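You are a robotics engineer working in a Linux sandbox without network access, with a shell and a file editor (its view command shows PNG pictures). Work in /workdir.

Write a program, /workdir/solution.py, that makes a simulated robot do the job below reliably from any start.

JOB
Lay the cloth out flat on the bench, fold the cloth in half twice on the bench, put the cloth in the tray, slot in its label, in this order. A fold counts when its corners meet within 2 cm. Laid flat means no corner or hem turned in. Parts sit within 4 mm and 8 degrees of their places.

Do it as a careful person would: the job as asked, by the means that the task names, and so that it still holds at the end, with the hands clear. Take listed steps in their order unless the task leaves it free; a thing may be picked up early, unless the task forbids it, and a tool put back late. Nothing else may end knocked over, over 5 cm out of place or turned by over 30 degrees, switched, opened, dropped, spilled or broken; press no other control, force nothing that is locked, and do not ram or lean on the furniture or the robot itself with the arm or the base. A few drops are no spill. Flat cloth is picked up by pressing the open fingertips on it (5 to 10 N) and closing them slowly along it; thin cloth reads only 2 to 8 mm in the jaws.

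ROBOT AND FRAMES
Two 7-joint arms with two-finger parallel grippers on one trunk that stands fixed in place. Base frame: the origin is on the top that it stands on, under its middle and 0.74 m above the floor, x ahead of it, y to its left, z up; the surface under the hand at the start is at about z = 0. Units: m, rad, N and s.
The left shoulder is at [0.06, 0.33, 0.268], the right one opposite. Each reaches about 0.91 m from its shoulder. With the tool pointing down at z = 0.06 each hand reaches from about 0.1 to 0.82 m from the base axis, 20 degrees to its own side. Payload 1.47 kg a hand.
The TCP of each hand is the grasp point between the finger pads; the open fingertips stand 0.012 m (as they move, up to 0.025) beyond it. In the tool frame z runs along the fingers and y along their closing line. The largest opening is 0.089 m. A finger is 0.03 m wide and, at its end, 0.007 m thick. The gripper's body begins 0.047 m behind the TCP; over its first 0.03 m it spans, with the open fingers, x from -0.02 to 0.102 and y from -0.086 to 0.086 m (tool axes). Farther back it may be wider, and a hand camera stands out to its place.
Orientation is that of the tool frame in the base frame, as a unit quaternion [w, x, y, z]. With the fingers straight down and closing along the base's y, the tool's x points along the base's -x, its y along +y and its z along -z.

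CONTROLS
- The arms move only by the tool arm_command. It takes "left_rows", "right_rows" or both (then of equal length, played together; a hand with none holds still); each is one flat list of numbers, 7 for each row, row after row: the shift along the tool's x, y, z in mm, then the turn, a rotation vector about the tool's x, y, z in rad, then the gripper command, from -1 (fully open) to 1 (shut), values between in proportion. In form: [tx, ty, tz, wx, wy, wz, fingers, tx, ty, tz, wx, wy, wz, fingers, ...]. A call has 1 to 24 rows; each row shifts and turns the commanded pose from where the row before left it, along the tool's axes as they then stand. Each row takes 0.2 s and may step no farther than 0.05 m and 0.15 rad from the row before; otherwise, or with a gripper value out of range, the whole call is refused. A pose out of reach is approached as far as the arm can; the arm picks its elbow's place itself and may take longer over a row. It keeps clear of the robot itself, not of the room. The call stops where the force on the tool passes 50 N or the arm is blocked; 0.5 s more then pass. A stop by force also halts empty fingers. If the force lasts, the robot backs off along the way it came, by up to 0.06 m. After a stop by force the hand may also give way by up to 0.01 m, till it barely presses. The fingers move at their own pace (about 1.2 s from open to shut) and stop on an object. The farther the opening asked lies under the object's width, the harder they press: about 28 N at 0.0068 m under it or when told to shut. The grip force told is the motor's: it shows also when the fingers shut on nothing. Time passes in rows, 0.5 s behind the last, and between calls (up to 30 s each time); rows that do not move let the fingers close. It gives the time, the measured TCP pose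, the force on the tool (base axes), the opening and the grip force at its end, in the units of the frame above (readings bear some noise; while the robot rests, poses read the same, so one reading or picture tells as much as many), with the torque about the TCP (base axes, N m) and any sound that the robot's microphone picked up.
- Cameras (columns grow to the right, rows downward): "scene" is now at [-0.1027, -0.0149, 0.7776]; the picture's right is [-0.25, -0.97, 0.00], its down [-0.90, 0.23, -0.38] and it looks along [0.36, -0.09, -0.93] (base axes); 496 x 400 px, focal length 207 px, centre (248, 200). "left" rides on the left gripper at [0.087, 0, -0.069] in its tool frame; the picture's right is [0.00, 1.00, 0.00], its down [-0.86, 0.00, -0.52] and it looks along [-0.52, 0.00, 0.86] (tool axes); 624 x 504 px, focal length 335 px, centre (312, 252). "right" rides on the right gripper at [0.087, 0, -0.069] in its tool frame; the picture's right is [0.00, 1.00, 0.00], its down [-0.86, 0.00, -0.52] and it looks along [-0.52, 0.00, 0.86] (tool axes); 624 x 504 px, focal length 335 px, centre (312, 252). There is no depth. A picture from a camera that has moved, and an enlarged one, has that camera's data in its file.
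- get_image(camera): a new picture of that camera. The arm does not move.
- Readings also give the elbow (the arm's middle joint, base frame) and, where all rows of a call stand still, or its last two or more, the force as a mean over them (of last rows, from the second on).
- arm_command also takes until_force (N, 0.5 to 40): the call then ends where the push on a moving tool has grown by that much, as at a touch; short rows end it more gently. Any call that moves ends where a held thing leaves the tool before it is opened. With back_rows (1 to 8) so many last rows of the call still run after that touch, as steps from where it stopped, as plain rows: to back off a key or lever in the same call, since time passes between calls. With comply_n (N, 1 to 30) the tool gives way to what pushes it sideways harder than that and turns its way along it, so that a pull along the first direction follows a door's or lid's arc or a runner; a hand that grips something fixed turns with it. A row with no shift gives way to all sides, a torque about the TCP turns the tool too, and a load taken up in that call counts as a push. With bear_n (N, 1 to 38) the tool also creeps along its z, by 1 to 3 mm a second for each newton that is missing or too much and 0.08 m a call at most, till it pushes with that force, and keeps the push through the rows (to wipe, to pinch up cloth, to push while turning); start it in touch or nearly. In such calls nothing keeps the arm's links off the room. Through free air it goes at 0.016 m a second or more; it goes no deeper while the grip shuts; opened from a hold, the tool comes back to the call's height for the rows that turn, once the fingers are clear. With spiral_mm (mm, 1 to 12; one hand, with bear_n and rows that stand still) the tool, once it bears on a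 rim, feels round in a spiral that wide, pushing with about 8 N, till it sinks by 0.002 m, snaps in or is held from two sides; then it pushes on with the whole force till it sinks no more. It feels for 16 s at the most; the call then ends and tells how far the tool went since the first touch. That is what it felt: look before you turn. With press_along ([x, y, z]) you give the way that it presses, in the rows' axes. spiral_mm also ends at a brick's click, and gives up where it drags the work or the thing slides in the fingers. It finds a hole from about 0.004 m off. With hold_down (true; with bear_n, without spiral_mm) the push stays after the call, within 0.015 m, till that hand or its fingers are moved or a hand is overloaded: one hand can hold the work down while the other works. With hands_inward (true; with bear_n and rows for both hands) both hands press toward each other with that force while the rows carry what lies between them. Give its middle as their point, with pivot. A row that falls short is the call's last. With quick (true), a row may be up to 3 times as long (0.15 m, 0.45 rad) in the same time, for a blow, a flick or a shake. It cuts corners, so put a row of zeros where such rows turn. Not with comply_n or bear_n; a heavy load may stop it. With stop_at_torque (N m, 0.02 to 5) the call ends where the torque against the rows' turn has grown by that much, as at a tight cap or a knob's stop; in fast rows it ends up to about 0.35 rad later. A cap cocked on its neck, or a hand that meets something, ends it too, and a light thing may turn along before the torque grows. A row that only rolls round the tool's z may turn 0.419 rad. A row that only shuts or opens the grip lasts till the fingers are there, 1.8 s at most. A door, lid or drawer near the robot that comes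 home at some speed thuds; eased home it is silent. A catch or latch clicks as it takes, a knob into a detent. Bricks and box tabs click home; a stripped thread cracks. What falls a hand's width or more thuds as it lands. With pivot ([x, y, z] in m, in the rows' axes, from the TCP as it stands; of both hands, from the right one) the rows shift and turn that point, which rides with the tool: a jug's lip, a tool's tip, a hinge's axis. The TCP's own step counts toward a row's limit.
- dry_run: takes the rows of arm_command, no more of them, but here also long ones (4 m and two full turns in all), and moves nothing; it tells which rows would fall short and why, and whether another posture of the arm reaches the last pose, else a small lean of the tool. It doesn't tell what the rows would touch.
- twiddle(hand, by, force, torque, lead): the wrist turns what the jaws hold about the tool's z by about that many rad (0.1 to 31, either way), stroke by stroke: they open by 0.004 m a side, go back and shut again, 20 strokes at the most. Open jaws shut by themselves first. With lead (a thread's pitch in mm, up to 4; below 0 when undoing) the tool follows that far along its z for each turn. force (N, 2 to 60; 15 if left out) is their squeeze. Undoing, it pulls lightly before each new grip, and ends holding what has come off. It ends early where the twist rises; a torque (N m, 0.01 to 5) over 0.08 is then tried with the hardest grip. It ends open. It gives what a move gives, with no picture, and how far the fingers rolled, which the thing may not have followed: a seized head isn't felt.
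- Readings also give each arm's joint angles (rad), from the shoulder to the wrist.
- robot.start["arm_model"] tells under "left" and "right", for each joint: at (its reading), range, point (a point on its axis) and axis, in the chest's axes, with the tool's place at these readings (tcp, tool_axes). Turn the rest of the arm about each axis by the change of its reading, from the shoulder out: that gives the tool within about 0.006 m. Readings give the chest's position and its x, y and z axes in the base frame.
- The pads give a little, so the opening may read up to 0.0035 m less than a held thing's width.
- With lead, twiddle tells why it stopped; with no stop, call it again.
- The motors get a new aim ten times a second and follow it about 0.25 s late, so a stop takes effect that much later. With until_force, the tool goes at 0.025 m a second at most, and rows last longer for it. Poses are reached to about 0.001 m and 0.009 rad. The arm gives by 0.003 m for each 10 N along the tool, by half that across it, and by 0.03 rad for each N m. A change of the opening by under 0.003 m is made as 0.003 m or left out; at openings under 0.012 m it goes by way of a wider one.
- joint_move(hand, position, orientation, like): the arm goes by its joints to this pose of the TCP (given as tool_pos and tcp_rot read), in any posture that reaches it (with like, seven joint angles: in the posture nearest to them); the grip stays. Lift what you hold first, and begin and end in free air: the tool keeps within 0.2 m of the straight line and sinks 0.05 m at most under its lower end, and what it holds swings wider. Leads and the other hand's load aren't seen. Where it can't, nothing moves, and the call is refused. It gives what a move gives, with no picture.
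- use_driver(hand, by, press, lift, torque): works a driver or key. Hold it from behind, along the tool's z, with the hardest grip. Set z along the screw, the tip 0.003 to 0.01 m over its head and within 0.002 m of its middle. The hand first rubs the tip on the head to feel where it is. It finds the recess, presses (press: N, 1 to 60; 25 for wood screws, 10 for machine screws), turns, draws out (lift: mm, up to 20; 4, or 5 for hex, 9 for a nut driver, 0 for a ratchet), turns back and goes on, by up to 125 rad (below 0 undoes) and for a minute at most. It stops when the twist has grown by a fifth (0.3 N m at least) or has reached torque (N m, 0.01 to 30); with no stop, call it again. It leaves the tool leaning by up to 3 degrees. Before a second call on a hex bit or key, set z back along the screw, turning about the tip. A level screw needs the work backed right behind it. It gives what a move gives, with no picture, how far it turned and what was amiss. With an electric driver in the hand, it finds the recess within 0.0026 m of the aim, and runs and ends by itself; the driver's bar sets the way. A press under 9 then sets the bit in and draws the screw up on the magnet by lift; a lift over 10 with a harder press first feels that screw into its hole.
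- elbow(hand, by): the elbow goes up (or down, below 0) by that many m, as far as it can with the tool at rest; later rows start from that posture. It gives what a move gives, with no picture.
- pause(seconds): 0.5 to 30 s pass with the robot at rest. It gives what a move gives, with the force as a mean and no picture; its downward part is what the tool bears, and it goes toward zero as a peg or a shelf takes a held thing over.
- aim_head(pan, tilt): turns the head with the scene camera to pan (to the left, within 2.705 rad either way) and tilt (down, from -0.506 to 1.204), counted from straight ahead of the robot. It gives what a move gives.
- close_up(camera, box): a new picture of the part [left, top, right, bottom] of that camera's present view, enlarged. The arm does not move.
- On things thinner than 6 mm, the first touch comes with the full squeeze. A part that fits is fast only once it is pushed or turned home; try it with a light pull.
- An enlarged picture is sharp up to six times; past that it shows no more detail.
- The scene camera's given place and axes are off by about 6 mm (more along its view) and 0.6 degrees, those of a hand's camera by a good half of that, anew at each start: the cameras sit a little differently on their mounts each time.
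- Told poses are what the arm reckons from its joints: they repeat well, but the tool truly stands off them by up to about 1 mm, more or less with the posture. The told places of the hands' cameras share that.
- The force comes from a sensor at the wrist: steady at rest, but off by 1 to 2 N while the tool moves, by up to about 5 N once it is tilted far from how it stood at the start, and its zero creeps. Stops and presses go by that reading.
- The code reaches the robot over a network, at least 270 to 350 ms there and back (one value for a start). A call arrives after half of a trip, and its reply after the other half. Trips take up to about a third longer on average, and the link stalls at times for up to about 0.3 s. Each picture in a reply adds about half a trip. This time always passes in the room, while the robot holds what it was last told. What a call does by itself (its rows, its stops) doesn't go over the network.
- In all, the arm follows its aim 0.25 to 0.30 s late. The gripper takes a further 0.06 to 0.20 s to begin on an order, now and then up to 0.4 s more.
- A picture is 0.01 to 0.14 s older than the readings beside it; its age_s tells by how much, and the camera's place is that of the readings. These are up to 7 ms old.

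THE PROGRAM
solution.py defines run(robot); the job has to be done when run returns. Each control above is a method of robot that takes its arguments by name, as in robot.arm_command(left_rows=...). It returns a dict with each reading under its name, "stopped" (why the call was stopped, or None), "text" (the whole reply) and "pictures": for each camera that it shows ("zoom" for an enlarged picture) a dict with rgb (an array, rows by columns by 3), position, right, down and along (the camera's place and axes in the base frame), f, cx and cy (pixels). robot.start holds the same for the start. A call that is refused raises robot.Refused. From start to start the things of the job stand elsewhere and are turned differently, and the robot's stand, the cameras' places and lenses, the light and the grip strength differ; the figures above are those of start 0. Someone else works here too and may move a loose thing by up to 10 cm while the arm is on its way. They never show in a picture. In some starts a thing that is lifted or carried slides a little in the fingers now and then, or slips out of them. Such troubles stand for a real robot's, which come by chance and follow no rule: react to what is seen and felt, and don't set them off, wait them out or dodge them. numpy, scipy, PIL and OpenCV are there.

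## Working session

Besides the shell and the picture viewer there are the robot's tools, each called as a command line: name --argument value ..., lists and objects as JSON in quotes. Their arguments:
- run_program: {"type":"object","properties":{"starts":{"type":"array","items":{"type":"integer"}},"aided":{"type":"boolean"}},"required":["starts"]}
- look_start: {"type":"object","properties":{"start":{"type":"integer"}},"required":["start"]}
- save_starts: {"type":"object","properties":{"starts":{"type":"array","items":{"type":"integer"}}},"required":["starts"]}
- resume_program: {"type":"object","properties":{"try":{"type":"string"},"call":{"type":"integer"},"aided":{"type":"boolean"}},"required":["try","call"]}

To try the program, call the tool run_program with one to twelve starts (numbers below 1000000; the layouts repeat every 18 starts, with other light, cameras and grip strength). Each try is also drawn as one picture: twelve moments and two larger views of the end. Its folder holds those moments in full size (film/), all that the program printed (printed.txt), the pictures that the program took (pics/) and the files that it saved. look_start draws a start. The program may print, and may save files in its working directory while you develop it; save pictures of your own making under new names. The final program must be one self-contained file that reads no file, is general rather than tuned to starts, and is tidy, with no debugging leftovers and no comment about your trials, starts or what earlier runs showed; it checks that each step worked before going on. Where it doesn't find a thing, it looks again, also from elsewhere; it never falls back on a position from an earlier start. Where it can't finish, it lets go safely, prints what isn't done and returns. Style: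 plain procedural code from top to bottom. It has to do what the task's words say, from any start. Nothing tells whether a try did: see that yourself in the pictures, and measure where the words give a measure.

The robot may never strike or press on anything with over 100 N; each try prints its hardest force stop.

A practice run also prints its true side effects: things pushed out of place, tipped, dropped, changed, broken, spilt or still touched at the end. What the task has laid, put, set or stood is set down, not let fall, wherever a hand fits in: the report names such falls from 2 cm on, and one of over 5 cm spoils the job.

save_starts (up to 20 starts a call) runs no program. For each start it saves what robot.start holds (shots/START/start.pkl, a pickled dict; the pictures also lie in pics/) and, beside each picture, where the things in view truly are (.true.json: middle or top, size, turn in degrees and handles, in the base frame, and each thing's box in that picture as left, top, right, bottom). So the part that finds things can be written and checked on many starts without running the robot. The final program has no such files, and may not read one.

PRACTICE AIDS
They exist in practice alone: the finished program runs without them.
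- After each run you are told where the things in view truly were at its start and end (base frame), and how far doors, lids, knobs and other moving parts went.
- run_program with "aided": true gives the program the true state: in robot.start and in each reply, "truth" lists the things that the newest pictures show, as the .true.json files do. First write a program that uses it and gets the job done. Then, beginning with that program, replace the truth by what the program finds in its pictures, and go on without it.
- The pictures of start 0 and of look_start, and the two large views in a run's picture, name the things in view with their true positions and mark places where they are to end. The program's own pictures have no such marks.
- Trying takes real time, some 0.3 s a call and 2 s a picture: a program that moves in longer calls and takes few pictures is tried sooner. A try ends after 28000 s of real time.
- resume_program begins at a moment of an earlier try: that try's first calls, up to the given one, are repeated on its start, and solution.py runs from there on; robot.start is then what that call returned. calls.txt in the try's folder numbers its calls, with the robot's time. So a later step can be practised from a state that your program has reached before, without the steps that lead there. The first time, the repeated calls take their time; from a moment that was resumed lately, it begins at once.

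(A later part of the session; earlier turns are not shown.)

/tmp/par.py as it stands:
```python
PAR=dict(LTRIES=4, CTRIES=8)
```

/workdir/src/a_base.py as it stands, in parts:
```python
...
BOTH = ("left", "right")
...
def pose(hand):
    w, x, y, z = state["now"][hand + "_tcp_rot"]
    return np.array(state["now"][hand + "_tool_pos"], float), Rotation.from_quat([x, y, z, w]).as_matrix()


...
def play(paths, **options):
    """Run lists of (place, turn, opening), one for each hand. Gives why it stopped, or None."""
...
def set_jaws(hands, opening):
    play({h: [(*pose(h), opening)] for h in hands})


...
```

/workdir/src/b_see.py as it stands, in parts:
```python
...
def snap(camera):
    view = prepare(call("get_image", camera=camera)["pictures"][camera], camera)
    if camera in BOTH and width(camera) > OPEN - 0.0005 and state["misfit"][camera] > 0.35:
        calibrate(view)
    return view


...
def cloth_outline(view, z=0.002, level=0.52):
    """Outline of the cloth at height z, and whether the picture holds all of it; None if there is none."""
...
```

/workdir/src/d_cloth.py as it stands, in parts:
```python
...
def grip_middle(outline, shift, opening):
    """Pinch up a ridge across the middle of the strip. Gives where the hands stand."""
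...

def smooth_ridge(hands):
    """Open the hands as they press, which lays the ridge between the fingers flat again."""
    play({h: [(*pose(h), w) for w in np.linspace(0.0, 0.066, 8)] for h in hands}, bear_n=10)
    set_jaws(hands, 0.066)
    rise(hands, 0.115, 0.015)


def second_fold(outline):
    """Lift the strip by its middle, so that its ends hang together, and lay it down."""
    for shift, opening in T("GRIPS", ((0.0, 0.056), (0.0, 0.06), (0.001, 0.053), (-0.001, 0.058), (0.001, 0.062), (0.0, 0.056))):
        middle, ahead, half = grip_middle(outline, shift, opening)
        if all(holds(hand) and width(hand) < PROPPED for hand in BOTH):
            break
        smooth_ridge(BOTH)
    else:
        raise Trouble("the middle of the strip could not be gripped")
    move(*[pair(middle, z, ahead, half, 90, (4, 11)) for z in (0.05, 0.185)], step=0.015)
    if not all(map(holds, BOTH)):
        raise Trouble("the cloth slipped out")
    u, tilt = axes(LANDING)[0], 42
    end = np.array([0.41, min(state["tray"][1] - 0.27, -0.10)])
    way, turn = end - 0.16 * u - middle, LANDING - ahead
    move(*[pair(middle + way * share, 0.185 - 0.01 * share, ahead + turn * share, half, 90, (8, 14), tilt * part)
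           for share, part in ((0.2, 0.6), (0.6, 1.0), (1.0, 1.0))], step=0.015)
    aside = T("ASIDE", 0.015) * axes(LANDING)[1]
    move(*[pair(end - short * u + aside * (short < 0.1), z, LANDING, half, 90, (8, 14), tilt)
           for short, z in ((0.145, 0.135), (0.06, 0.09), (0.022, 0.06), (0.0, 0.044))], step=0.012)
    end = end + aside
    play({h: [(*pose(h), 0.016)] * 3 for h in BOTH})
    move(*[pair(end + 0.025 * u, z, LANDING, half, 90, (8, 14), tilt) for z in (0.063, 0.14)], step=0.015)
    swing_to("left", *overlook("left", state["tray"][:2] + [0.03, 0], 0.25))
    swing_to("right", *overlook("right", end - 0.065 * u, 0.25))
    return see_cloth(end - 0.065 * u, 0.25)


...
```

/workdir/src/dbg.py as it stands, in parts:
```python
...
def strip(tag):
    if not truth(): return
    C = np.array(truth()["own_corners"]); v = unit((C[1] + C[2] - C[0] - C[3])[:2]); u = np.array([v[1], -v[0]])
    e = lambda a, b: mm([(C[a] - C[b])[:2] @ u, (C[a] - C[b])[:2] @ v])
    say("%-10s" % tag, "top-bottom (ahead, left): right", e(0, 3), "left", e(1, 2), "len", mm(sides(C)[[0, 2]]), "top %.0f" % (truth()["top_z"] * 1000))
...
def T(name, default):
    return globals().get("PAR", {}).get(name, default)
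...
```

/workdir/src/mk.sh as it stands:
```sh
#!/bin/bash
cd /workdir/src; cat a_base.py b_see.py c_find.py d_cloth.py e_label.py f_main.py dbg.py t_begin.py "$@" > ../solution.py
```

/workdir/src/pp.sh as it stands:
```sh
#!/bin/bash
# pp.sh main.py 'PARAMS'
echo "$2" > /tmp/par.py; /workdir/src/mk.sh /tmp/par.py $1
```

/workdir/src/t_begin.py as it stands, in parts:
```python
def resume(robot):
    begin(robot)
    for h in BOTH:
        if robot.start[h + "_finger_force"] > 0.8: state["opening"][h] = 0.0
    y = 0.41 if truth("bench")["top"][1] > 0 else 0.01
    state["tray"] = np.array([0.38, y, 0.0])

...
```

```bash
cd /workdir/runs; for d in $(ls -d 1[2-6][0-9]_* | sort -V | awk -F_ '$1<163'); do p=$(grep -h '^PAR' $d/solution.py | cut -c1-130); w=$(grep -hE " w |width" $d/printed.txt $d/log.txt 2>/dev/null | grep -vE "apart|gripped|feel|tcp" | cut -c1-100 | head -3 | tr '\n' '|'); echo "$d $p :: $w"; done | cut -c1-330 | tail -62
```

```text
120_start41 PAR=dict() :: 
121_start41 PAR=dict() :: 
122_start41 PAR=dict(W0=0.056,DEPTH=0.047,T0=3) :: 
123_start45 PAR=dict(W0=0.056,DEPTH=0.047,T0=3) :: 
124_start45 PAR=dict() :: 
125_start40 PAR=dict() :: 
126_start41 PAR=dict() :: 
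127_start45 PAR=dict() :: 
128_start40 PAR=dict() :: 
129_start41 PAR=dict(PICS=1, PATH=[[(-0.17,0.115,-25)],[(-0.03,0.12,-45)],[(0.036,0.08,-25),(0.061,0.05,0)]]) :: 
130_start45 PAR=dict(PICS=1, PATH=[[(-0.17,0.115,-25)],[(-0.03,0.12,-45)],[(0.036,0.08,-25),(0.061,0.05,0)]]) :: 
131_start41 PAR=dict(PATH=[[(-0.185,0.075,-30),(-0.15,0.105,-55)],[(-0.03,0.11,-65)],[(0.036,0.08,-35),(0.061,0.05,0)]]) :: 
132_start45 PAR=dict(PATH=[[(-0.185,0.075,-30),(-0.15,0.105,-55)],[(-0.03,0.11,-65)],[(0.036,0.08,-35),(0.061,0.05,0)]]) :: 
133_start40 PAR=dict(PATH=[[(-0.185,0.075,-30),(-0.15,0.105,-55)],[(-0.03,0.11,-65)],[(0.036,0.08,-35),(0.061,0.05,0)]]) :: 
134_start41 PAR=dict(PATH=[[(-0.185,0.075,-30),(-0.15,0.105,-55)],[(-0.03,0.11,-65)],[(0.036,0.08,-35),(0.061,0.05,0)]]) :: 
135_start41 PAR=dict(PATH=[[(-0.088,0.18,0)],[(-0.07,0.145,0),(0.0,0.10,0)],[(0.04,0.07,0),(0.061,0.05,0)]]) :: 
136_start41 PAR=dict(LAND=[[(-0.17,0.175,30),(-0.15,0.135,30),(-0.065,0.09,30),(-0.025,0.06,30),(0,0.04,30)]], PATH=[[(-0.088,0.18,0)],[(-0.07 :: 
137_start41 PAR=dict(LX=0.41, LAND=[[(-0.17,0.175,30),(-0.15,0.135,30),(-0.065,0.09,30),(-0.025,0.06,30),(0,0.04,30)]], PATH=[[(-0.088,0.18,0) :: 
138_start45 PAR=dict(LX=0.405, LAND=[[(-0.17,0.175,40),(-0.15,0.135,40),(-0.065,0.09,40),(-0.025,0.06,35),(0,0.04,30)]], PATH=[[(-0.078,0.18,0 :: 
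139_start44 PAR=dict(LX=0.405, LAND=[[(-0.17,0.175,40),(-0.15,0.135,40),(-0.065,0.09,40),(-0.025,0.06,35),(0,0.04,30)]], PATH=[[(-0.078,0.18,0 :: 
140_start42 PAR=dict(LX=0.405, LAND=[[(-0.17,0.175,40),(-0.15,0.135,40),(-0.065,0.09,40),(-0.025,0.06,35),(0,0.04,30)]], PATH=[[(-0.078,0.18,0 :: 
141_start40 PAR=dict(LX=0.405, LAND=[[(-0.17,0.175,40),(-0.15,0.135,40),(-0.065,0.09,40),(-0.025,0.06,35),(0,0.04,30)]], PATH=[[(-0.078,0.18,0 :: 
142_start22  :: 
143_start41 PAR=dict(RE=(0.045,40,0.01,0.018), PATH=[[(-0.17,0.085,30)],[(-0.03,0.09,30)],[(0.025,0.075,25),(0.055,0.055,20)]]) :: 
144_start45 PAR=dict(RE=(0.045,40,0.01,0.018), PATH=[[(-0.17,0.085,30)],[(-0.03,0.09,30)],[(0.025,0.075,25),(0.055,0.055,20)]]) :: 
145_start41 PAR=dict(RE=(0.042,40,0.01,0.018), PATH=[[(-0.23,0.12,30),(-0.2,0.185,20)],[(-0.07,0.185,20)],[(-0.055,0.14,20),(0.005,0.095,20)], :: 
146_start45 PAR=dict(RE=(0.042,40,0.01,0.018), PATH=[[(-0.23,0.12,30),(-0.2,0.185,20)],[(-0.07,0.185,20)],[(-0.055,0.14,20),(0.005,0.095,20)], :: 
147_start44 PAR=dict() :: aim -1 cr 4 w [[4, 7], [4, 3]] dent [3, 3]|[131] aim -1 cr 4 w [[4, 7], [4, 3]] dent [3, 3]|
148_start42 PAR=dict(SL=-0.0005, SR=0.0025) :: aim -3 cr 6 w [[3, 8], [3, 3]] dent [3, 3]|[133] aim -3 cr 6 w [[3, 8], [3, 3]] dent [3, 3]|
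149_start45 PAR=dict(SL=-0.0005, SR=0.0025) :: aim -2 cr 1 w [[4, 4]] dent [4, 3]|[135] aim -2 cr 1 w [[4, 4]] dent [4, 3]|
150_start40 PAR=dict(SL=-0.0005, SR=0.0025) :: aim -5 cr 12 w [[4, 8], [4, 8], [4, 8]] dent [6, 4]|aim -3 cr 10 w [[3, 6], [3, 3]] dent [5, 5]|[136] aim -5 cr 12 w [[4, 8], [4, 8], [4, 8]] dent [6, 4]|
151_start41 PAR=dict(SL=-0.0005, SR=0.0025) :: aim 1 cr 0 w [[3, 5]] dent [4, 1]|[127] aim 1 cr 0 w [[3, 5]] dent [4, 1]|
152_start41 PAR=dict(PATH=((-0.17, 0.125, -20), (-0.03, 0.135, -30), (-0.01, 0.10, -25), (0.018, 0.07, -10), (0.04, 0.05, 0))) :: 
153_start40 PAR=dict(PATH=((-0.17, 0.125, -20), (-0.03, 0.135, -30), (-0.01, 0.10, -25), (0.018, 0.07, -10), (0.04, 0.05, 0))) :: 
154_start45 PAR=dict(PATH=((-0.17, 0.125, -20), (-0.03, 0.135, -30), (-0.01, 0.10, -25), (0.018, 0.07, -10), (0.04, 0.05, 0))) :: 
155_start40 PAR=dict(TRACE=1, PATH=((-0.2,0.11,-15),(-0.17, 0.125, -20), (-0.09, 0.13, -25), (-0.03, 0.135, -30), (-0.015, 0.11, -25), (0.033, :: 
156_start41 PAR=dict(W0=0.03, DEPTH=0.016, T0=3.5, PATH=((-0.17, 0.135, -10), (-0.03, 0.145, -15), (-0.015, 0.12, -15), (0.04, 0.08, -5), (0.0 :: 
157_start40 PAR=dict(W0=0.03, DEPTH=0.016, T0=3.5, PATH=((-0.17, 0.135, -10), (-0.03, 0.145, -15), (-0.015, 0.12, -15), (0.04, 0.08, -5), (0.0 :: 
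158_start45 PAR=dict(W0=0.03, DEPTH=0.016, T0=3.5, PATH=((-0.17, 0.135, -10), (-0.03, 0.145, -15), (-0.015, 0.12, -15), (0.04, 0.08, -5), (0.0 :: 
159_start42 PAR=dict(W0=0.03, DEPTH=0.016, T0=3.5, PATH=((-0.17, 0.135, -10), (-0.03, 0.145, -15), (-0.015, 0.12, -15), (0.04, 0.08, -5), (0.0 :: 
160_start44 PAR=dict(W0=0.03, DEPTH=0.016, T0=3.5, PATH=((-0.17, 0.135, -10), (-0.03, 0.145, -15), (-0.015, 0.12, -15), (0.04, 0.08, -5), (0.0 :: 
161_start41 PAR=dict(W0=0.03, DEPTH=0.018, BACK=1.4, T0=3.5, PATH=((-0.17, 0.14, -20), (-0.03, 0.155, -25), (-0.015, 0.12, -20), (0.04, 0.08,  :: 
162_start40 PAR=dict(W0=0.03, DEPTH=0.018, BACK=1.4, T0=3.5, PATH=((-0.17, 0.14, -20), (-0.03, 0.155, -25), (-0.015, 0.12, -20), (0.04, 0.08,  :: 
```

```bash
cd /workdir/src; grep -n "strip  " ../runs/193_start73/log.txt | cut -c1-60; grep get_image ../runs/193_start73/calls.txt | head -16 | tr '\n' ';'
python3 - <<'E'
def sub(f,a,b):
    s=open(f).read(); assert s.count(a)==1,(f,a,s.count(a)); open(f,'w').write(s.replace(a,b))
sub('d_cloth.py','''def smooth_ridge(hands):
    """Open the hands as they press, which lays the ridge between the fingers flat again."""
    play({h: [(*pose(h), w) for w in np.linspace(0.0, 0.066, 8)] for h in hands}, bear_n=10)
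    set_jaws(hands, 0.066)
''','''def smooth_ridge(hands, opening):
    """Open the hands as they press, which lays the ridge between the fingers flat again."""
    play({h: [(*pose(h), w) for w in np.linspace(0.0, opening, 8)] for h in hands}, bear_n=T("SMF", 10))
    set_jaws(hands, opening)
''')
sub('d_cloth.py','smooth_ridge(BOTH)','smooth_ridge(BOTH, opening + T("SMO", 0.01))')
E
cat > t_r.py <<'E'

def run(robot):
    resume(robot)
    outline = cloth_outline(snap("right"))[0]
    strip("strip")
    for k, V in enumerate(PAR["V"]):
        PAR.update(V)
        middle, ahead, half = grip_middle(outline, V.get("s", 0.0), V["w"])
        if k: strip("   before")
        smooth_ridge(BOTH, V["w"] + T("SMO", 0.01))
E
./pp.sh t_r.py 'PAR=dict(V=[dict(w=0.064),dict(w=0.068,SMO=0.003),dict(w=0.060),dict(w=0.064,s=0.003),dict(w=0.068,s=-0.003),dict(w=0.064,s=-0.003),dict(w=0.068,s=0.003)])'
```

```text
23:[105] strip      top-bottom (ahead, left): right [2, -6] 
2 4.9 s get_image;5 11.8 s get_image;7 13.8 s get_image;14 33.8 s get_image;17 39.1 s get_image;18 39.8 s get_image;28 68.7 s get_image;29 69.2 s get_image;31 71.5 s get_image;32 72.1 s get_image;34 75.0 s get_image;35 75.6 s get_image;43 89.3 s get_image;49 105.4 s get_image;52 113.3 s get_image;53 113.9 s get_image;
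```

resume_program --try "193_start73" --call 49 --aided true

```text
start 73: the program ran to its end; ended at 438 s after 103 calls; force stops 0; side effects: none; picture: runs/194_start73/film.png
truly, at the start (base frame, m): cloth middle [0.209, -0.663, 0.006], its own corners [[0.367, -0.728, 0.003], [0.317, -0.526, 0.005], [0.043, -0.624, 0.001], [0.091, -0.754, 0.001]], 60% lying open; bench top [0.225, -0.22, 0.0], turned 90.0 degrees; tray top [0.38, 0.01, 0.014], turned 90.0 degrees; label card middle [0.55, -0.03, 0.035], turned 90.0 degrees; tray middle [0.38, 0.01, 0.037], turned 90.0 degrees; fabric project board middle [0.42, 0.01, 0.012], turned 90.0 degrees
truly, at the end (base frame, m): cloth middle [0.416, -0.251, 0.005], its own corners [[0.529, -0.177, 0.002], [0.298, -0.187, 0.002], [0.297, -0.17, 0.001], [0.529, -0.177, 0.001]], 43% lying open; bench top [0.225, -0.22, 0.0], turned 90.0 degrees; tray top [0.38, 0.01, 0.014], turned 90.0 degrees; label card middle [0.55, -0.03, 0.035], turned 90.0 degrees; tray middle [0.38, 0.01, 0.037], turned 90.0 degrees; fabric project board middle [0.42, 0.01, 0.012], turned 90.0 degrees
strip      top-bottom (ahead, left): right [2, -6] left [-11, -2] len [293, 289] top 14
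ridge [7, 6] 0 64
ridge [3, 3] 0 68
   before  top-bottom (ahead, left): right [2, -2] left [-18, 2] len [216, 212] top 31
ridge [4, 3] 0 60
   before  top-bottom (ahead, left): right [1, -4] left [-16, -2] len [231, 229] top 29
ridge [4, 3] 3 64
   before  top-bottom (ahead, left): right [0, -3] left [-16, -3] len [231, 231] top 31
ridge [3, 4] -3 68
   before  top-bottom (ahead, left): right [0, -2] left [-16, -1] len [187, 186] top 44
ridge [10, 3] -3 64
   before  top-bottom (ahead, left): right [0, -1] left [-17, -2] len [194, 195] top 48
ridge [5, 4] 3 68
   before  top-bottom (ahead, left): right [-1, -1] left [-17, 0] len [180, 179] top 36
```

```bash
cd /workdir/src; cat mk.sh pp.sh fin.sh; cat a_base.py; cat d_cloth.py
```

```text
#!/bin/bash
cd /workdir/src; cat a_base.py b_see.py c_find.py d_cloth.py e_label.py f_main.py dbg.py t_begin.py "$@" > ../solution.py
#!/bin/bash
# pp.sh main.py 'PARAMS'
echo "$2" > /tmp/par.py; /workdir/src/mk.sh /tmp/par.py $1
#!/bin/bash
cd /workdir/src; cat a_base.py b_see.py c_find.py d_cloth.py e_label.py f_main.py | grep -v '#DBG' > ../solution.py
python3 -m pyflakes ../solution.py 2>/dev/null; wc ../solution.py
"""Lay a cloth flat, fold it twice, put it in the tray and slot in the tray's label."""
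import cv2
import numpy as np
from scipy import ndimage
from scipy.optimize import least_squares
from scipy.spatial import ConvexHull
from scipy.spatial.transform import Rotation

STEPS = ["lay the cloth flat", "fold it once", "fold it twice", "put it in the tray", "slot in the label"]
BOTH = ("left", "right")
SIDE = {"left": 1.0, "right": -1.0}
OPEN = 0.089            # widest opening of the jaws
CLOTH = 0.28            # length of the cloth's sides
CARD = 0.08             # length of the label's top edge
CARD_TOP = 0.061        # height of that edge while the label is in its stand
BORDER = (0.0377, 0.0118)   # half the length and height inside the border that is printed on the label's head
FOOT = 0.0375           # from the middle of the label's head to the end of its foot
RIM = 0.039             # height of the tray's walls
HOLDER = {"back": 0.0648, "end": 0.0598, "floor": 0.039}    # heights of the parts of the label's slot
ROOM = 1.05             # nothing of the job lies farther than this from the robot
TIPS = 0.026            # height of the TCP over the surface that the fingertips touch
CORNER = np.array([-0.0144, 0.0, 0.0143])   # the fingertips' back corners in the tool frame, at the label's width
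LEAN = 28               # lean of the hand at which these corners are its lowest points
PROPPED = 0.006         # jaws that stay wider than this are propped open by a loop of cloth
LANDING = 65            # heading along which the cloth is laid down after its second fold

# The hand's camera, and edges of the open finger (two ends in mm, points on it), in the tool frame.
CAMERA_PLACE = np.array([0.0866, 0.0, -0.0691])
CAMERA_AXES = np.array([[0.0, 1.0, 0.0], [-0.8559, 0.0, -0.5171], [-0.5171, 0.0, 0.8559]]).T
FINGER_EDGES = (((15, 46.6, 9.9), (15, 50.6, 9.9), 5), ((15, 51.6, 8), (15, 51.6, -4), 12),
                ((9, 44.4, 10.5), (-8, 44.4, 10.5), 14), ((-15, 44.4, 4.5), (-15, 44.4, -17.5), 18))

# Shapes as boxes (along, across, heights): the tray with its label holder, and the label's stand.
TRAY = (((-0.112, 0.112), (-0.112, 0.112), (0.009, 0.039)), ((-0.112, -0.1045), (-0.037, 0.037), (0.039, 0.063)))
STAND = (((-0.010, 0.010), (-0.037, 0.037), (0.009, 0.023)),)

state = {}              # the robot, its newest readings, and what has been found so far


class Trouble(Exception):
    """A step has failed in a way that the step itself cannot mend."""


# ---------------------------------------------------------------- geometry

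def unit(v):
    return np.asarray(v, float) / np.linalg.norm(v)


def heading(v):
    return float(np.degrees(np.arctan2(v[1], v[0])))


def axes(angle):
    """The level direction at this heading, and the one to its left."""
    c, s = np.cos(np.radians(angle)), np.sin(np.radians(angle))
    return np.array([c, s]), np.array([-s, c])


def wrap(angle, period=360.0):
    return (angle + period / 2) % period - period / 2


def at(point, z):
    return np.array([point[0], point[1], z], float)


def down(side, lean=0.0, roll=0.0):
    """Fingers down, camera towards heading `side`, wrist leaning `lean` degrees towards the camera."""
    turn = Rotation.from_euler("ZYX", [side, lean, roll], degrees=True).as_matrix()
    return turn @ np.diag([1.0, -1.0, -1.0])


# ---------------------------------------------------------------- the arms

def call(control, **args):
    reply = getattr(state["robot"], control)(**args)
    state["now"].update(reply)
    return reply


def pose(hand):
    w, x, y, z = state["now"][hand + "_tcp_rot"]
    return np.array(state["now"][hand + "_tool_pos"], float), Rotation.from_quat([x, y, z, w]).as_matrix()


def width(hand):
    return state["now"][hand + "_grip_width"]


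def holds(hand):
    return state["now"][hand + "_finger_force"] > 0.8 and width(hand) > 0.0007


def play(paths, **options):
    """Run lists of (place, turn, opening), one for each hand. Gives why it stopped, or None."""
    rows = {}
    for hand, path in paths.items():
        place, turn = pose(hand)
        rows[hand] = []
        for p, r, opening in path:
            rows[hand].append([*(turn.T @ (p - place) * 1000), *Rotation.from_matrix(turn.T @ r).as_rotvec(),
                               np.clip(1 - 2 * opening / OPEN, -1, 1)])
            place, turn = p, r
        state["opening"][hand] = path[-1][2]
    for first in range(0, len(rows[hand]), 24):
        args = {h + "_rows": np.ravel(rows[h][first:first + 24]).tolist() for h in rows}
        stopped = call("arm_command", **args, **options)["stopped"]
        if stopped and "until_force" not in options: dbg("STOP", stopped)  #DBG
        if stopped:
            return stopped
    return None


def route(stops, step, swing=0.13):
    """Straight lines through stops, each a dict of hand: (place, turn) or (place, turn, opening)."""
    last = {hand: (*pose(hand), state["opening"][hand]) for hand in stops[0]}
    paths = {hand: [] for hand in last}
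    for stop in stops:
        spin = {h: Rotation.from_matrix(last[h][1].T @ stop[h][1]).as_rotvec() for h in last}
        count = int(max(max(np.linalg.norm(stop[h][0] - last[h][0]) / step, np.linalg.norm(spin[h]) / swing)
                        for h in last)) + 1
        for hand, (place, turn, opening) in last.items():
            goal = (*stop[hand], opening)[:3]
            for share in np.arange(1, count + 1) / count:
                paths[hand].append((place + (goal[0] - place) * share,
                                    turn @ Rotation.from_rotvec(spin[hand] * share).as_matrix(), goal[2]))
            last[hand] = goal
    return paths


def move(*stops, step=0.04):
    """Move through the stops; it is trouble if a hand is stopped or falls far short."""
    paths = route(stops, step)
    stopped = play(paths)
    for _ in range(3):
        if stopped and "left the tool" in stopped and all(holds(hand) or state["opening"][hand] > 0 for hand in paths):
            rows = [dict(zip(paths, goals)) for goals in zip(*paths.values())]
            passed = np.argmin([sum(np.linalg.norm(row[h][0] - pose(h)[0]) for h in row) for row in rows])
            stopped = play(route(rows[passed:], step))
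    for hand, goal in stops[-1].items():
        if np.linalg.norm(pose(hand)[0] - goal[0]) > 0.008: dbg("short", hand, goal[0], pose(hand)[0] - goal[0])  #DBG
        if stopped or np.linalg.norm(pose(hand)[0] - goal[0]) > 0.025:
            raise Trouble("the %s hand did not get there (%s)" % (hand, stopped or "out of reach"))


def rise(hands, z, step=0.03):
    move({h: (at(pose(h)[0], max(z, pose(h)[0][2])), pose(h)[1]) for h in hands}, step=step)


def set_jaws(hands, opening):
    play({h: [(*pose(h), opening)] for h in hands})


def open_wide(hand):
    if width(hand) < OPEN - 0.001:
        set_jaws([hand], OPEN)


def shoulder(hand):
    start = state["robot"].start
    return np.add(start["arm_model"][hand]["point"][0], start["chest position"])


def posture(hand, place, turn):
    """Joint angles for a pose with the elbow straight up, and how far they miss it."""
    start = state["robot"].start
    arm = start["arm_model"][hand]

    def miss(angles):
        spin, shift = np.eye(3), np.array(start["chest position"], float)
        for axis, point, change in zip(arm["axis"], np.array(arm["point"]), angles - arm["at"]):
            joint = Rotation.from_rotvec(unit(axis) * change).as_matrix()
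            spin, shift = spin @ joint, shift + spin @ (point - joint @ point)
        error = Rotation.from_matrix(np.array(arm["tool_axes"]) @ spin.T @ turn).as_rotvec()
        return np.r_[spin @ arm["tcp"] + shift - place, 0.1 * error, 0.005 * angles[2]]

    way, sense = heading(place - shoulder(hand)), np.sign(arm["axis"][0][2])
    guess = [sense * np.radians(way), 0.2, 0, 1.8, 0, 1.0, -sense * np.radians(wrap(heading(turn[:, 0]) - way))]
    fit = least_squares(miss, guess)
    return fit.x, np.abs(fit.fun[:6]).max()


def swing_to(hand, place, turn):
    """Go by the joints, through free air, and arrive with the elbow straight up."""
    x, y, z, w = Rotation.from_matrix(turn).as_quat().tolist()
    reply = call("joint_move", hand=hand, position=np.asarray(place, float).tolist(), orientation=[w, x, y, z],
                 like=posture(hand, place, turn)[0].tolist())
    if reply["stopped"]:
        raise Trouble("the %s arm was stopped (%s)" % (hand, reply["stopped"]))


def touch(hand, floor):
    """Lower a hand till it meets something; it is trouble if it meets nothing."""
    place, turn = pose(hand)
    if not play(route([{hand: (at(place, floor + TIPS - 0.012), turn)}], 0.003), until_force=3):
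        raise Trouble("the %s hand felt nothing under it" % hand)


def twist(hand):
    """Torque about the fingers' breadth, which tells how unevenly the two fingertips bear."""
    return np.dot(state["now"][hand + "_moment"], pose(hand)[1][:, 0])


def bear_evenly(free, opening, force, tries):
    """Press, and rock the hands till all fingertips bear alike. `free` is each hand's twist in free air."""
    rock = dict.fromkeys(free, 0.0)
    for _ in range(tries):
        play({h: [(pose(h)[0], pose(h)[1] @ Rotation.from_rotvec([rock[h], 0, 0]).as_matrix(), opening)] * 3
              for h in free}, bear_n=force)
        uneven = {hand: (twist(hand) - free[hand]) / (force * opening / 2) for hand in free}
        dbg("uneven", np.round(list(uneven.values()), 2))  #DBG
        rock = {hand: 0.009 * np.clip(share, -1, 1) * (abs(share) > 0.25) for hand, share in uneven.items()}
        if max(map(abs, uneven.values())) < 0.35:
            break


def drag(hand, stops, step=0.018):
    """Press on the cloth and slide it through stops of (point, degrees turned in all)."""
    place, turn = pose(hand)
    paths = route([{hand: (place, turn)}] * 3 + [
        {hand: (at(point, place[2]), Rotation.from_euler("z", angle, degrees=True).as_matrix() @ turn)}
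        for point, angle in stops], step, 0.1)
    if play(paths, bear_n=4):
        raise Trouble("the %s hand was stopped as it slid the cloth" % hand)


# ---------------------------------------------------------------- handling cloth

def work_place():
    """The middle of the free bench beside the tray, where both hands reach."""
    return np.array([0.39, min(state["tray"][1] - 0.32, 0.0)])


def pair(middle, z, ahead, half, side=0.0, lean=0.0, tilt=0.0):
    """Both hands abreast, facing the heading `ahead`, their cameras turned outward by `side` degrees."""
    return {h: (at(middle + SIDE[h] * half * axes(ahead)[1], z), down(ahead + SIDE[h] * side, outward, SIDE[h] * tilt))
            for h, outward in zip(BOTH, np.broadcast_to(lean, 2))}


def with_jaws(stop, opening):
    return {hand: (*goal, opening) for hand, goal in stop.items()}


def half_apart():
    return np.linalg.norm((pose("left")[0] - pose("right")[0])[:2]) / 2


def tension():
    """How hard the cloth draws the two hands together."""
    pull = np.subtract(state["now"]["right_wrist_force"], state["now"]["left_wrist_force"]) / 2
    return pull @ unit(pose("left")[0] - pose("right")[0])


def pinch(hands, opening, force=7, tries=1, back=(0.0, 0.0, 0.0)):
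    """Press on the cloth and close along it; the finger on the side `back` stays put. Gives whether the hands hold."""
    free = {hand: twist(hand) for hand in hands}
    for hand in hands:
        touch(hand, 0.0)
    bear_evenly(free, opening, force, tries)
    steps = list(np.linspace(opening, 0.012, 2 + int(opening / 0.015))) + [0.0] * 3
    play({h: [(pose(h)[0] + np.multiply(back, opening - max(w, 0.008)) / 2, pose(h)[1], w) for w in steps]
          for h in hands}, bear_n=force)
    if max(map(width, hands)) > 0.014:
        dbg("STALL", width("left"), width("right"))  #DBG
        play({h: [(*pose(h), 0.0)] * 8 for h in hands}, bear_n=5)
    return all(map(holds, hands))


def see_from(hand, z=0.002):
    """What a hand sees of the cloth's outline from where it stands."""
    outline = cloth_outline(snap(hand), z)[0]
    if outline is None:
        raise Trouble("the cloth was not where it had been seen")
    return outline


def reach(outline, origin, way, beside=0.015):
    """How far an outline extends along a ray."""
    local = outline - origin
    return (local[np.abs(local @ [way[1], -way[0]]) < beside] @ way).max(initial=-CLOTH)


def has_size(outline, length, breadth, slack):
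    """Whether an outline is a full rectangle of about this size."""
    quad = corners(outline)
    lengths = np.sort(sides(quad))
    return (np.abs(lengths - [breadth, breadth, length, length]).max() < slack
            and area(outline) > 0.85 * lengths[:2].mean() * lengths[2:].mean())


def is_flat(outline):
    return area(outline) > 0.96 * CLOTH ** 2 and sides(corners(outline)).min() > 0.955 * CLOTH


def is_strip(outline):
    return has_size(outline, CLOTH + 0.012, CLOTH / 2 + 0.006, 0.022)


def is_packet(outline):
    return has_size(outline, CLOTH / 2 + 0.011, CLOTH / 2 + 0.005, 0.02)


# ---------------------------------------------------------------- laying flat

def draw_open(outline):
    """Press on the edge that lies open and draw the cloth along by it, which pulls its pleats out."""
    quad = corners(outline)
    edge = heading(quad[1] - quad[2])
    grip = (quad[1] + quad[2]) / 2 - 0.025 * axes(edge)[1]
    move({"right": (at(grip, 0.12), down(-30), 0.0)}, {"right": (at(grip, 0.055), down(-30))})
    touch("right", 0.0)
    x, y = work_place()
    drag("right", [([x + 0.02, grip[1] + 0.04], -edge / 2), ([x + 0.01, grip[1] + 0.14], -edge), ([x - 0.02, y + 0.13], -edge)])
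    rise(["right"], 0.10)
    return see_cloth(work_place())


def far_corners(ahead):
    """Each hand looks at the far corner of the cloth on its side. Gives their middle, distance and heading."""
    u, v = axes(ahead)
    left, right = (corner(see_from(hand), u, SIDE[hand] * v) for hand in BOTH)
    dbg("far corners", mm(right), mm(left), "hands", mm(pose("right")[0]), mm(pose("left")[0]), "true", truth() and mm(truth()["own_corners"]))  #DBG
    return (left + right) / 2, np.linalg.norm(left - right), heading(left - right) - 90


def hang(outline):
    """Pinch up the two far corners and hold the cloth taut between them. Gives where the hands stand."""
    quad = corners(outline)
    middle, length, ahead = quad[:2].mean(0), sides(quad)[0], heading(quad[1] - quad[0]) - 90
    above = pair(middle - 0.005 * axes(ahead)[0], 0.09, ahead, length / 2 - 0.024)
    move({"right": (above["right"][0] + [0, 0, 0.03], above["right"][1], OPEN)})
    move(with_jaws(above, OPEN))
    found, length, ahead = far_corners(ahead)
    if np.linalg.norm(found - middle) > 0.02:
        raise Trouble("the cloth was not where it had been seen")
    set_jaws(BOTH, 0.03)
    move(pair(found - 0.005 * axes(ahead)[0], 0.036, ahead, length / 2 - 0.024), step=0.02)
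    if not pinch(BOTH, 0.03):
        raise Trouble("the cloth was not gripped")
    middle, half = (pose("left")[0] + pose("right")[0])[:2] / 2, half_apart() + 0.0015
    top = work_place() + [0.07, 0.0]
    turned = -58 * top[1]
    move(pair(middle, 0.06, ahead, half), pair(top, 0.335, turned, half), step=0.025)
    dpull("lifted")  #DBG
    for _ in range(8):
        if not all(map(holds, BOTH)):
            raise Trouble("a corner of the cloth slipped out")
        if tension() > 1.5:
            break
        half += 0.0015
        move(pair(top, 0.335, turned, half))
        dpull("widened")  #DBG
    return top, turned, half


def set_corners_down(middle, ahead, half):
    """Press the held corners down and open the hands outward, which smooths the corners out."""
    v = at(axes(ahead)[1], 0)
    move(pair(middle, 0.029, ahead, half - 0.004), step=0.005)
    play({h: [(*pose(h), 0.0)] * 4 for h in BOTH}, bear_n=3)
    play({h: [(pose(h)[0] + SIDE[h] * 0.011 * k * v, pose(h)[1], 0.03 * k) for k in (0.25, 0.5, 0.75, 1)]
          for h in BOTH}, bear_n=3)
    if T("SEE", 0): far_corners(ahead)  #DBG
    rise(BOTH, 0.08, 0.015)
    if T("SEE", 0): far_corners(ahead)  #DBG
    park_left()


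def spread(outline):
    """Hang the cloth by two corners, so that it falls open, and lay it down at full length."""
    top, ahead, half = hang(outline)
    u = axes(ahead)[0]
    move(*[pair(top + forth * u, z, ahead, half)
           for forth, z in ((-0.15, 0.32), (-0.15, 0.28), (-0.03, 0.13), (0.05, 0.06), (0.085, 0.036))], step=0.02)
    set_corners_down(top + 0.085 * u, ahead, half)
    return see_cloth(work_place())


def lay_flat(outline):
    return draw_open(outline) if centre(outline)[1] < work_place()[1] - 0.12 else spread(outline)


# ---------------------------------------------------------------- folding

def lay_lower_half(top, turned, half):
    """Lay the lower half of the hanging cloth down, anew if it pleats. Gives the middle and heading of its far edge."""
    u = axes(turned)[0]
    for _ in range(3):
        move(*[pair(top - back * u, z, turned, half) for back, z in T('LAY', ((-0.03, 0.32), (-0.02, 0.29), (0.185, 0.135), (0.165, 0.105)))], step=0.015)
        middle, length, ahead = far_corners(turned)
        if abs(length - CLOTH) < 0.013 and abs(ahead - turned) < 6:
            return middle, ahead
        say("PLEAT", mm(length), ahead - turned)  #DBG
        move(pair(top - 0.12 * u, 0.26, turned, half), pair(top, 0.335, turned, half), step=0.02)
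        call("pause", seconds=1.0)
    raise Trouble("the cloth did not lie down smoothly")


def first_fold(outline):
    """Hang the cloth by two corners, lay its lower half down, and bring the corners onto the other two."""
    top, turned, half = hang(outline)
    middle, ahead = lay_lower_half(top, turned, half)
    for short in (0.07, 0.03, 0.0):
        if short < 0.07:
            middle, _, ahead = far_corners(turned)
        u, v = axes(ahead)
        middle = middle - (short + T("F1U", 0.005)) * u + T("F1V", -0.002) * v
        move(pair(middle, TIPS + max(0.01, 0.004 + 0.7 * short), ahead, half), step=0.012)
    dpull("over")  #DBG
    if T("SEE", 0): far_corners(turned)  #DBG
    set_corners_down(middle, ahead, half)
    return see_cloth(middle - 0.07 * u, 0.28)


def turn_strip(outline):
    """Press on the middle of the folded strip and turn it till it points ahead."""
    quad = corners(outline)
    middle, ahead = quad.mean(0), heading(quad[1] - quad[0]) - 90
    move({"right": (at(middle, 0.10), down(ahead), 0.07)}, {"right": (at(middle, 0.04), down(ahead))})
    touch("right", -0.005)
    goal = work_place() + [0.02, 0.06]
    drag("right", [(middle + [0.02, 0], 90 - ahead), (goal, 90 - ahead)], 0.015)
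    rise(["right"], 0.10)
    return see_cloth(goal, 0.28)


def grip_middle(outline, shift, opening):
    """Pinch up a ridge across the middle of the strip. Gives where the hands stand."""
    quad = corners(outline)
    middle, ahead = quad.mean(0), heading(quad[1] - quad[2])
    u, v = axes(ahead)
    move({"right": (*pair(middle, 0.115, ahead, 0.085, 90, 12)["right"], 0.06)})
    move(with_jaws(pair(middle, 0.115, ahead, 0.055, 90, 12), 0.06))
    left, right = see_from("left", 0.003), see_from("right", 0.005)
    far, near = corner(left, u, v), corner(left, -u, v)
    origin = (far + near) / 2
    if np.linalg.norm(origin - quad[1:3].mean(0)) > 0.025:
        raise Trouble("the cloth was not where it had been seen")
    u, v = axes(heading(far - near))
    ends = (origin + (reach(left, origin, v) - T('ML', 0.022)) * v + (shift + T('SL', 0.0)) * u,
            origin - (reach(right, origin, -v) - 0.016) * v + (shift + T('SR', 0.0025)) * u)
    middle, half, ahead = np.mean(ends, 0), np.linalg.norm(ends[0] - ends[1]) / 2, heading(ends[0] - ends[1]) - 90
    move(*[with_jaws(pair(middle, z, ahead, half, 90, (4, 11)), opening) for z in (0.07, 0.042)], step=0.02)
    pinch(BOTH, opening, 12, 4)
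    say("ridge", [mm(width(h)) for h in BOTH], mm(shift), mm(opening)); prelift()  #DBG
    return middle, ahead, half_apart() - 0.001


def smooth_ridge(hands, opening):
    """Open the hands as they press, which lays the ridge between the fingers flat again."""
    play({h: [(*pose(h), w) for w in np.linspace(0.0, opening, 8)] for h in hands}, bear_n=T("SMF", 10))
    set_jaws(hands, opening)
    rise(hands, 0.115, 0.015)


def second_fold(outline):
    """Lift the strip by its middle, so that its ends hang together, and lay it down."""
    for shift, opening in T("GRIPS", ((0.0, 0.056), (0.0, 0.06), (0.001, 0.053), (-0.001, 0.058), (0.001, 0.062), (0.0, 0.056))):
        middle, ahead, half = grip_middle(outline, shift, opening)
        if all(holds(hand) and width(hand) < PROPPED for hand in BOTH):
            break
        smooth_ridge(BOTH, opening + T("SMO", 0.01))
    else:
        raise Trouble("the middle of the strip could not be gripped")
    move(*[pair(middle, z, ahead, half, 90, (4, 11)) for z in (0.05, 0.185)], step=0.015)
    if not all(map(holds, BOTH)):
        raise Trouble("the cloth slipped out")
    u, tilt = axes(LANDING)[0], 42
    end = np.array([0.41, min(state["tray"][1] - 0.27, -0.10)])
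    way, turn = end - 0.16 * u - middle, LANDING - ahead
    move(*[pair(middle + way * share, 0.185 - 0.01 * share, ahead + turn * share, half, 90, (8, 14), tilt * part)
           for share, part in ((0.2, 0.6), (0.6, 1.0), (1.0, 1.0))], step=0.015)
    aside = T("ASIDE", 0.015) * axes(LANDING)[1]
    move(*[pair(end - short * u + aside * (short < 0.1), z, LANDING, half, 90, (8, 14), tilt)
           for short, z in ((0.145, 0.135), (0.06, 0.09), (0.022, 0.06), (0.0, 0.044))], step=0.012)
    end = end + aside
    play({h: [(*pose(h), 0.016)] * 3 for h in BOTH})
    move(*[pair(end + 0.025 * u, z, LANDING, half, 90, (8, 14), tilt) for z in (0.063, 0.14)], step=0.015)
    swing_to("left", *overlook("left", state["tray"][:2] + [0.03, 0], 0.25))
    swing_to("right", *overlook("right", end - 0.065 * u, 0.25))
    return see_cloth(end - 0.065 * u, 0.25)


# ---------------------------------------------------------------- into the tray

def trailing(tips, z, way, tilt):
    """The left hand over a place for its tips, its jaws closing along the heading `way`, its wrist tilted that way."""
    return {"left": (at(tips + TIPS * np.sin(np.radians(tilt)) * axes(way)[0], z), down(way - 90, 0, -tilt))}


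def fold_edge(outline):
    """The middle of the packet's folded edge, and the heading that this edge faces."""
    quad = corners(outline, LANDING)
    dbg("packet", mm(sides(quad)), "%.4f" % area(outline))  #DBG
    ahead = heading(quad[1] - quad[0]) - 90
    u = axes(ahead)[0]
    origin = quad[:2].mean(0) - 0.05 * u
    return origin + reach(outline, origin, u) * u, ahead


def scoop(seen, ahead):
    """Set one finger on the packet's fold and slide the other under it. Gives where the tips are, and their heading."""
    for depth in (0.016, 0.02, 0.024):
        move(with_jaws(trailing(seen - 0.045 * axes(ahead)[0], 0.15, ahead, 0), OPEN))
        edge, ahead = fold_edge(see_from("left", 0.006))
        if np.linalg.norm(edge - seen) > 0.025:
            raise Trouble("the cloth was not where it had been seen")
        u = axes(ahead)[0]
        seen, tips = edge, edge + (0.015 - depth) * u
        move(*[with_jaws(trailing(tips, z, ahead, 3.5), 0.03) for z in (0.07, 0.05)], step=0.02)
        gripped = pinch(["left"], 0.03, 12, 3, at(-u, 0))
        say("scoop %.1f" % (1000 * width("left")))  #DBG
        if gripped:
            return tips, ahead
        rise(["left"], 0.08, 0.015)
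    raise Trouble("the packet was not gripped")


def put_in_tray(outline):
    """Scoop the packet up by its fold, and draw it over the rim with its end trailing."""
    park_right()
    park_left()
    find_tray([state["tray"][:2]])
    tips, ahead = scoop(*fold_edge(outline))
    facing = 90 + wrap(state["tray"][2], 90)
    move(trailing(tips - 0.02 * axes(ahead)[0], 0.05, ahead, 0),
         *[trailing(state["tray"][:2] + forth * axes(facing)[0], z, facing, tilt) for forth, z, tilt in (
             (-0.17, 0.135, -10), (-0.03, 0.145, -15), (-0.015, 0.12, -15), (0.04, 0.08, -5), (0.067, 0.05, 0))], step=0.012)
    set_jaws(["left"], 0.026)
    rise(["left"], 0.12, 0.012)
    park_left()
    pack("in tray", axes(facing)[0])  #DBG


def is_in_tray():
    """Whether the left hand sees the folded cloth lie within the tray's walls."""
    outline = cloth_outline(snap("left"), 0.02, 0.62)[0]
    if outline is None:
        return False
    offsets = (corners(outline) - state["tray"][:2]) @ np.transpose(axes(state["tray"][2]))
    dbg("in tray?", mm(offsets), mm(sides(corners(outline))), "%.4f" % area(outline))  #DBG
    return np.abs(offsets).max() < 0.11
```

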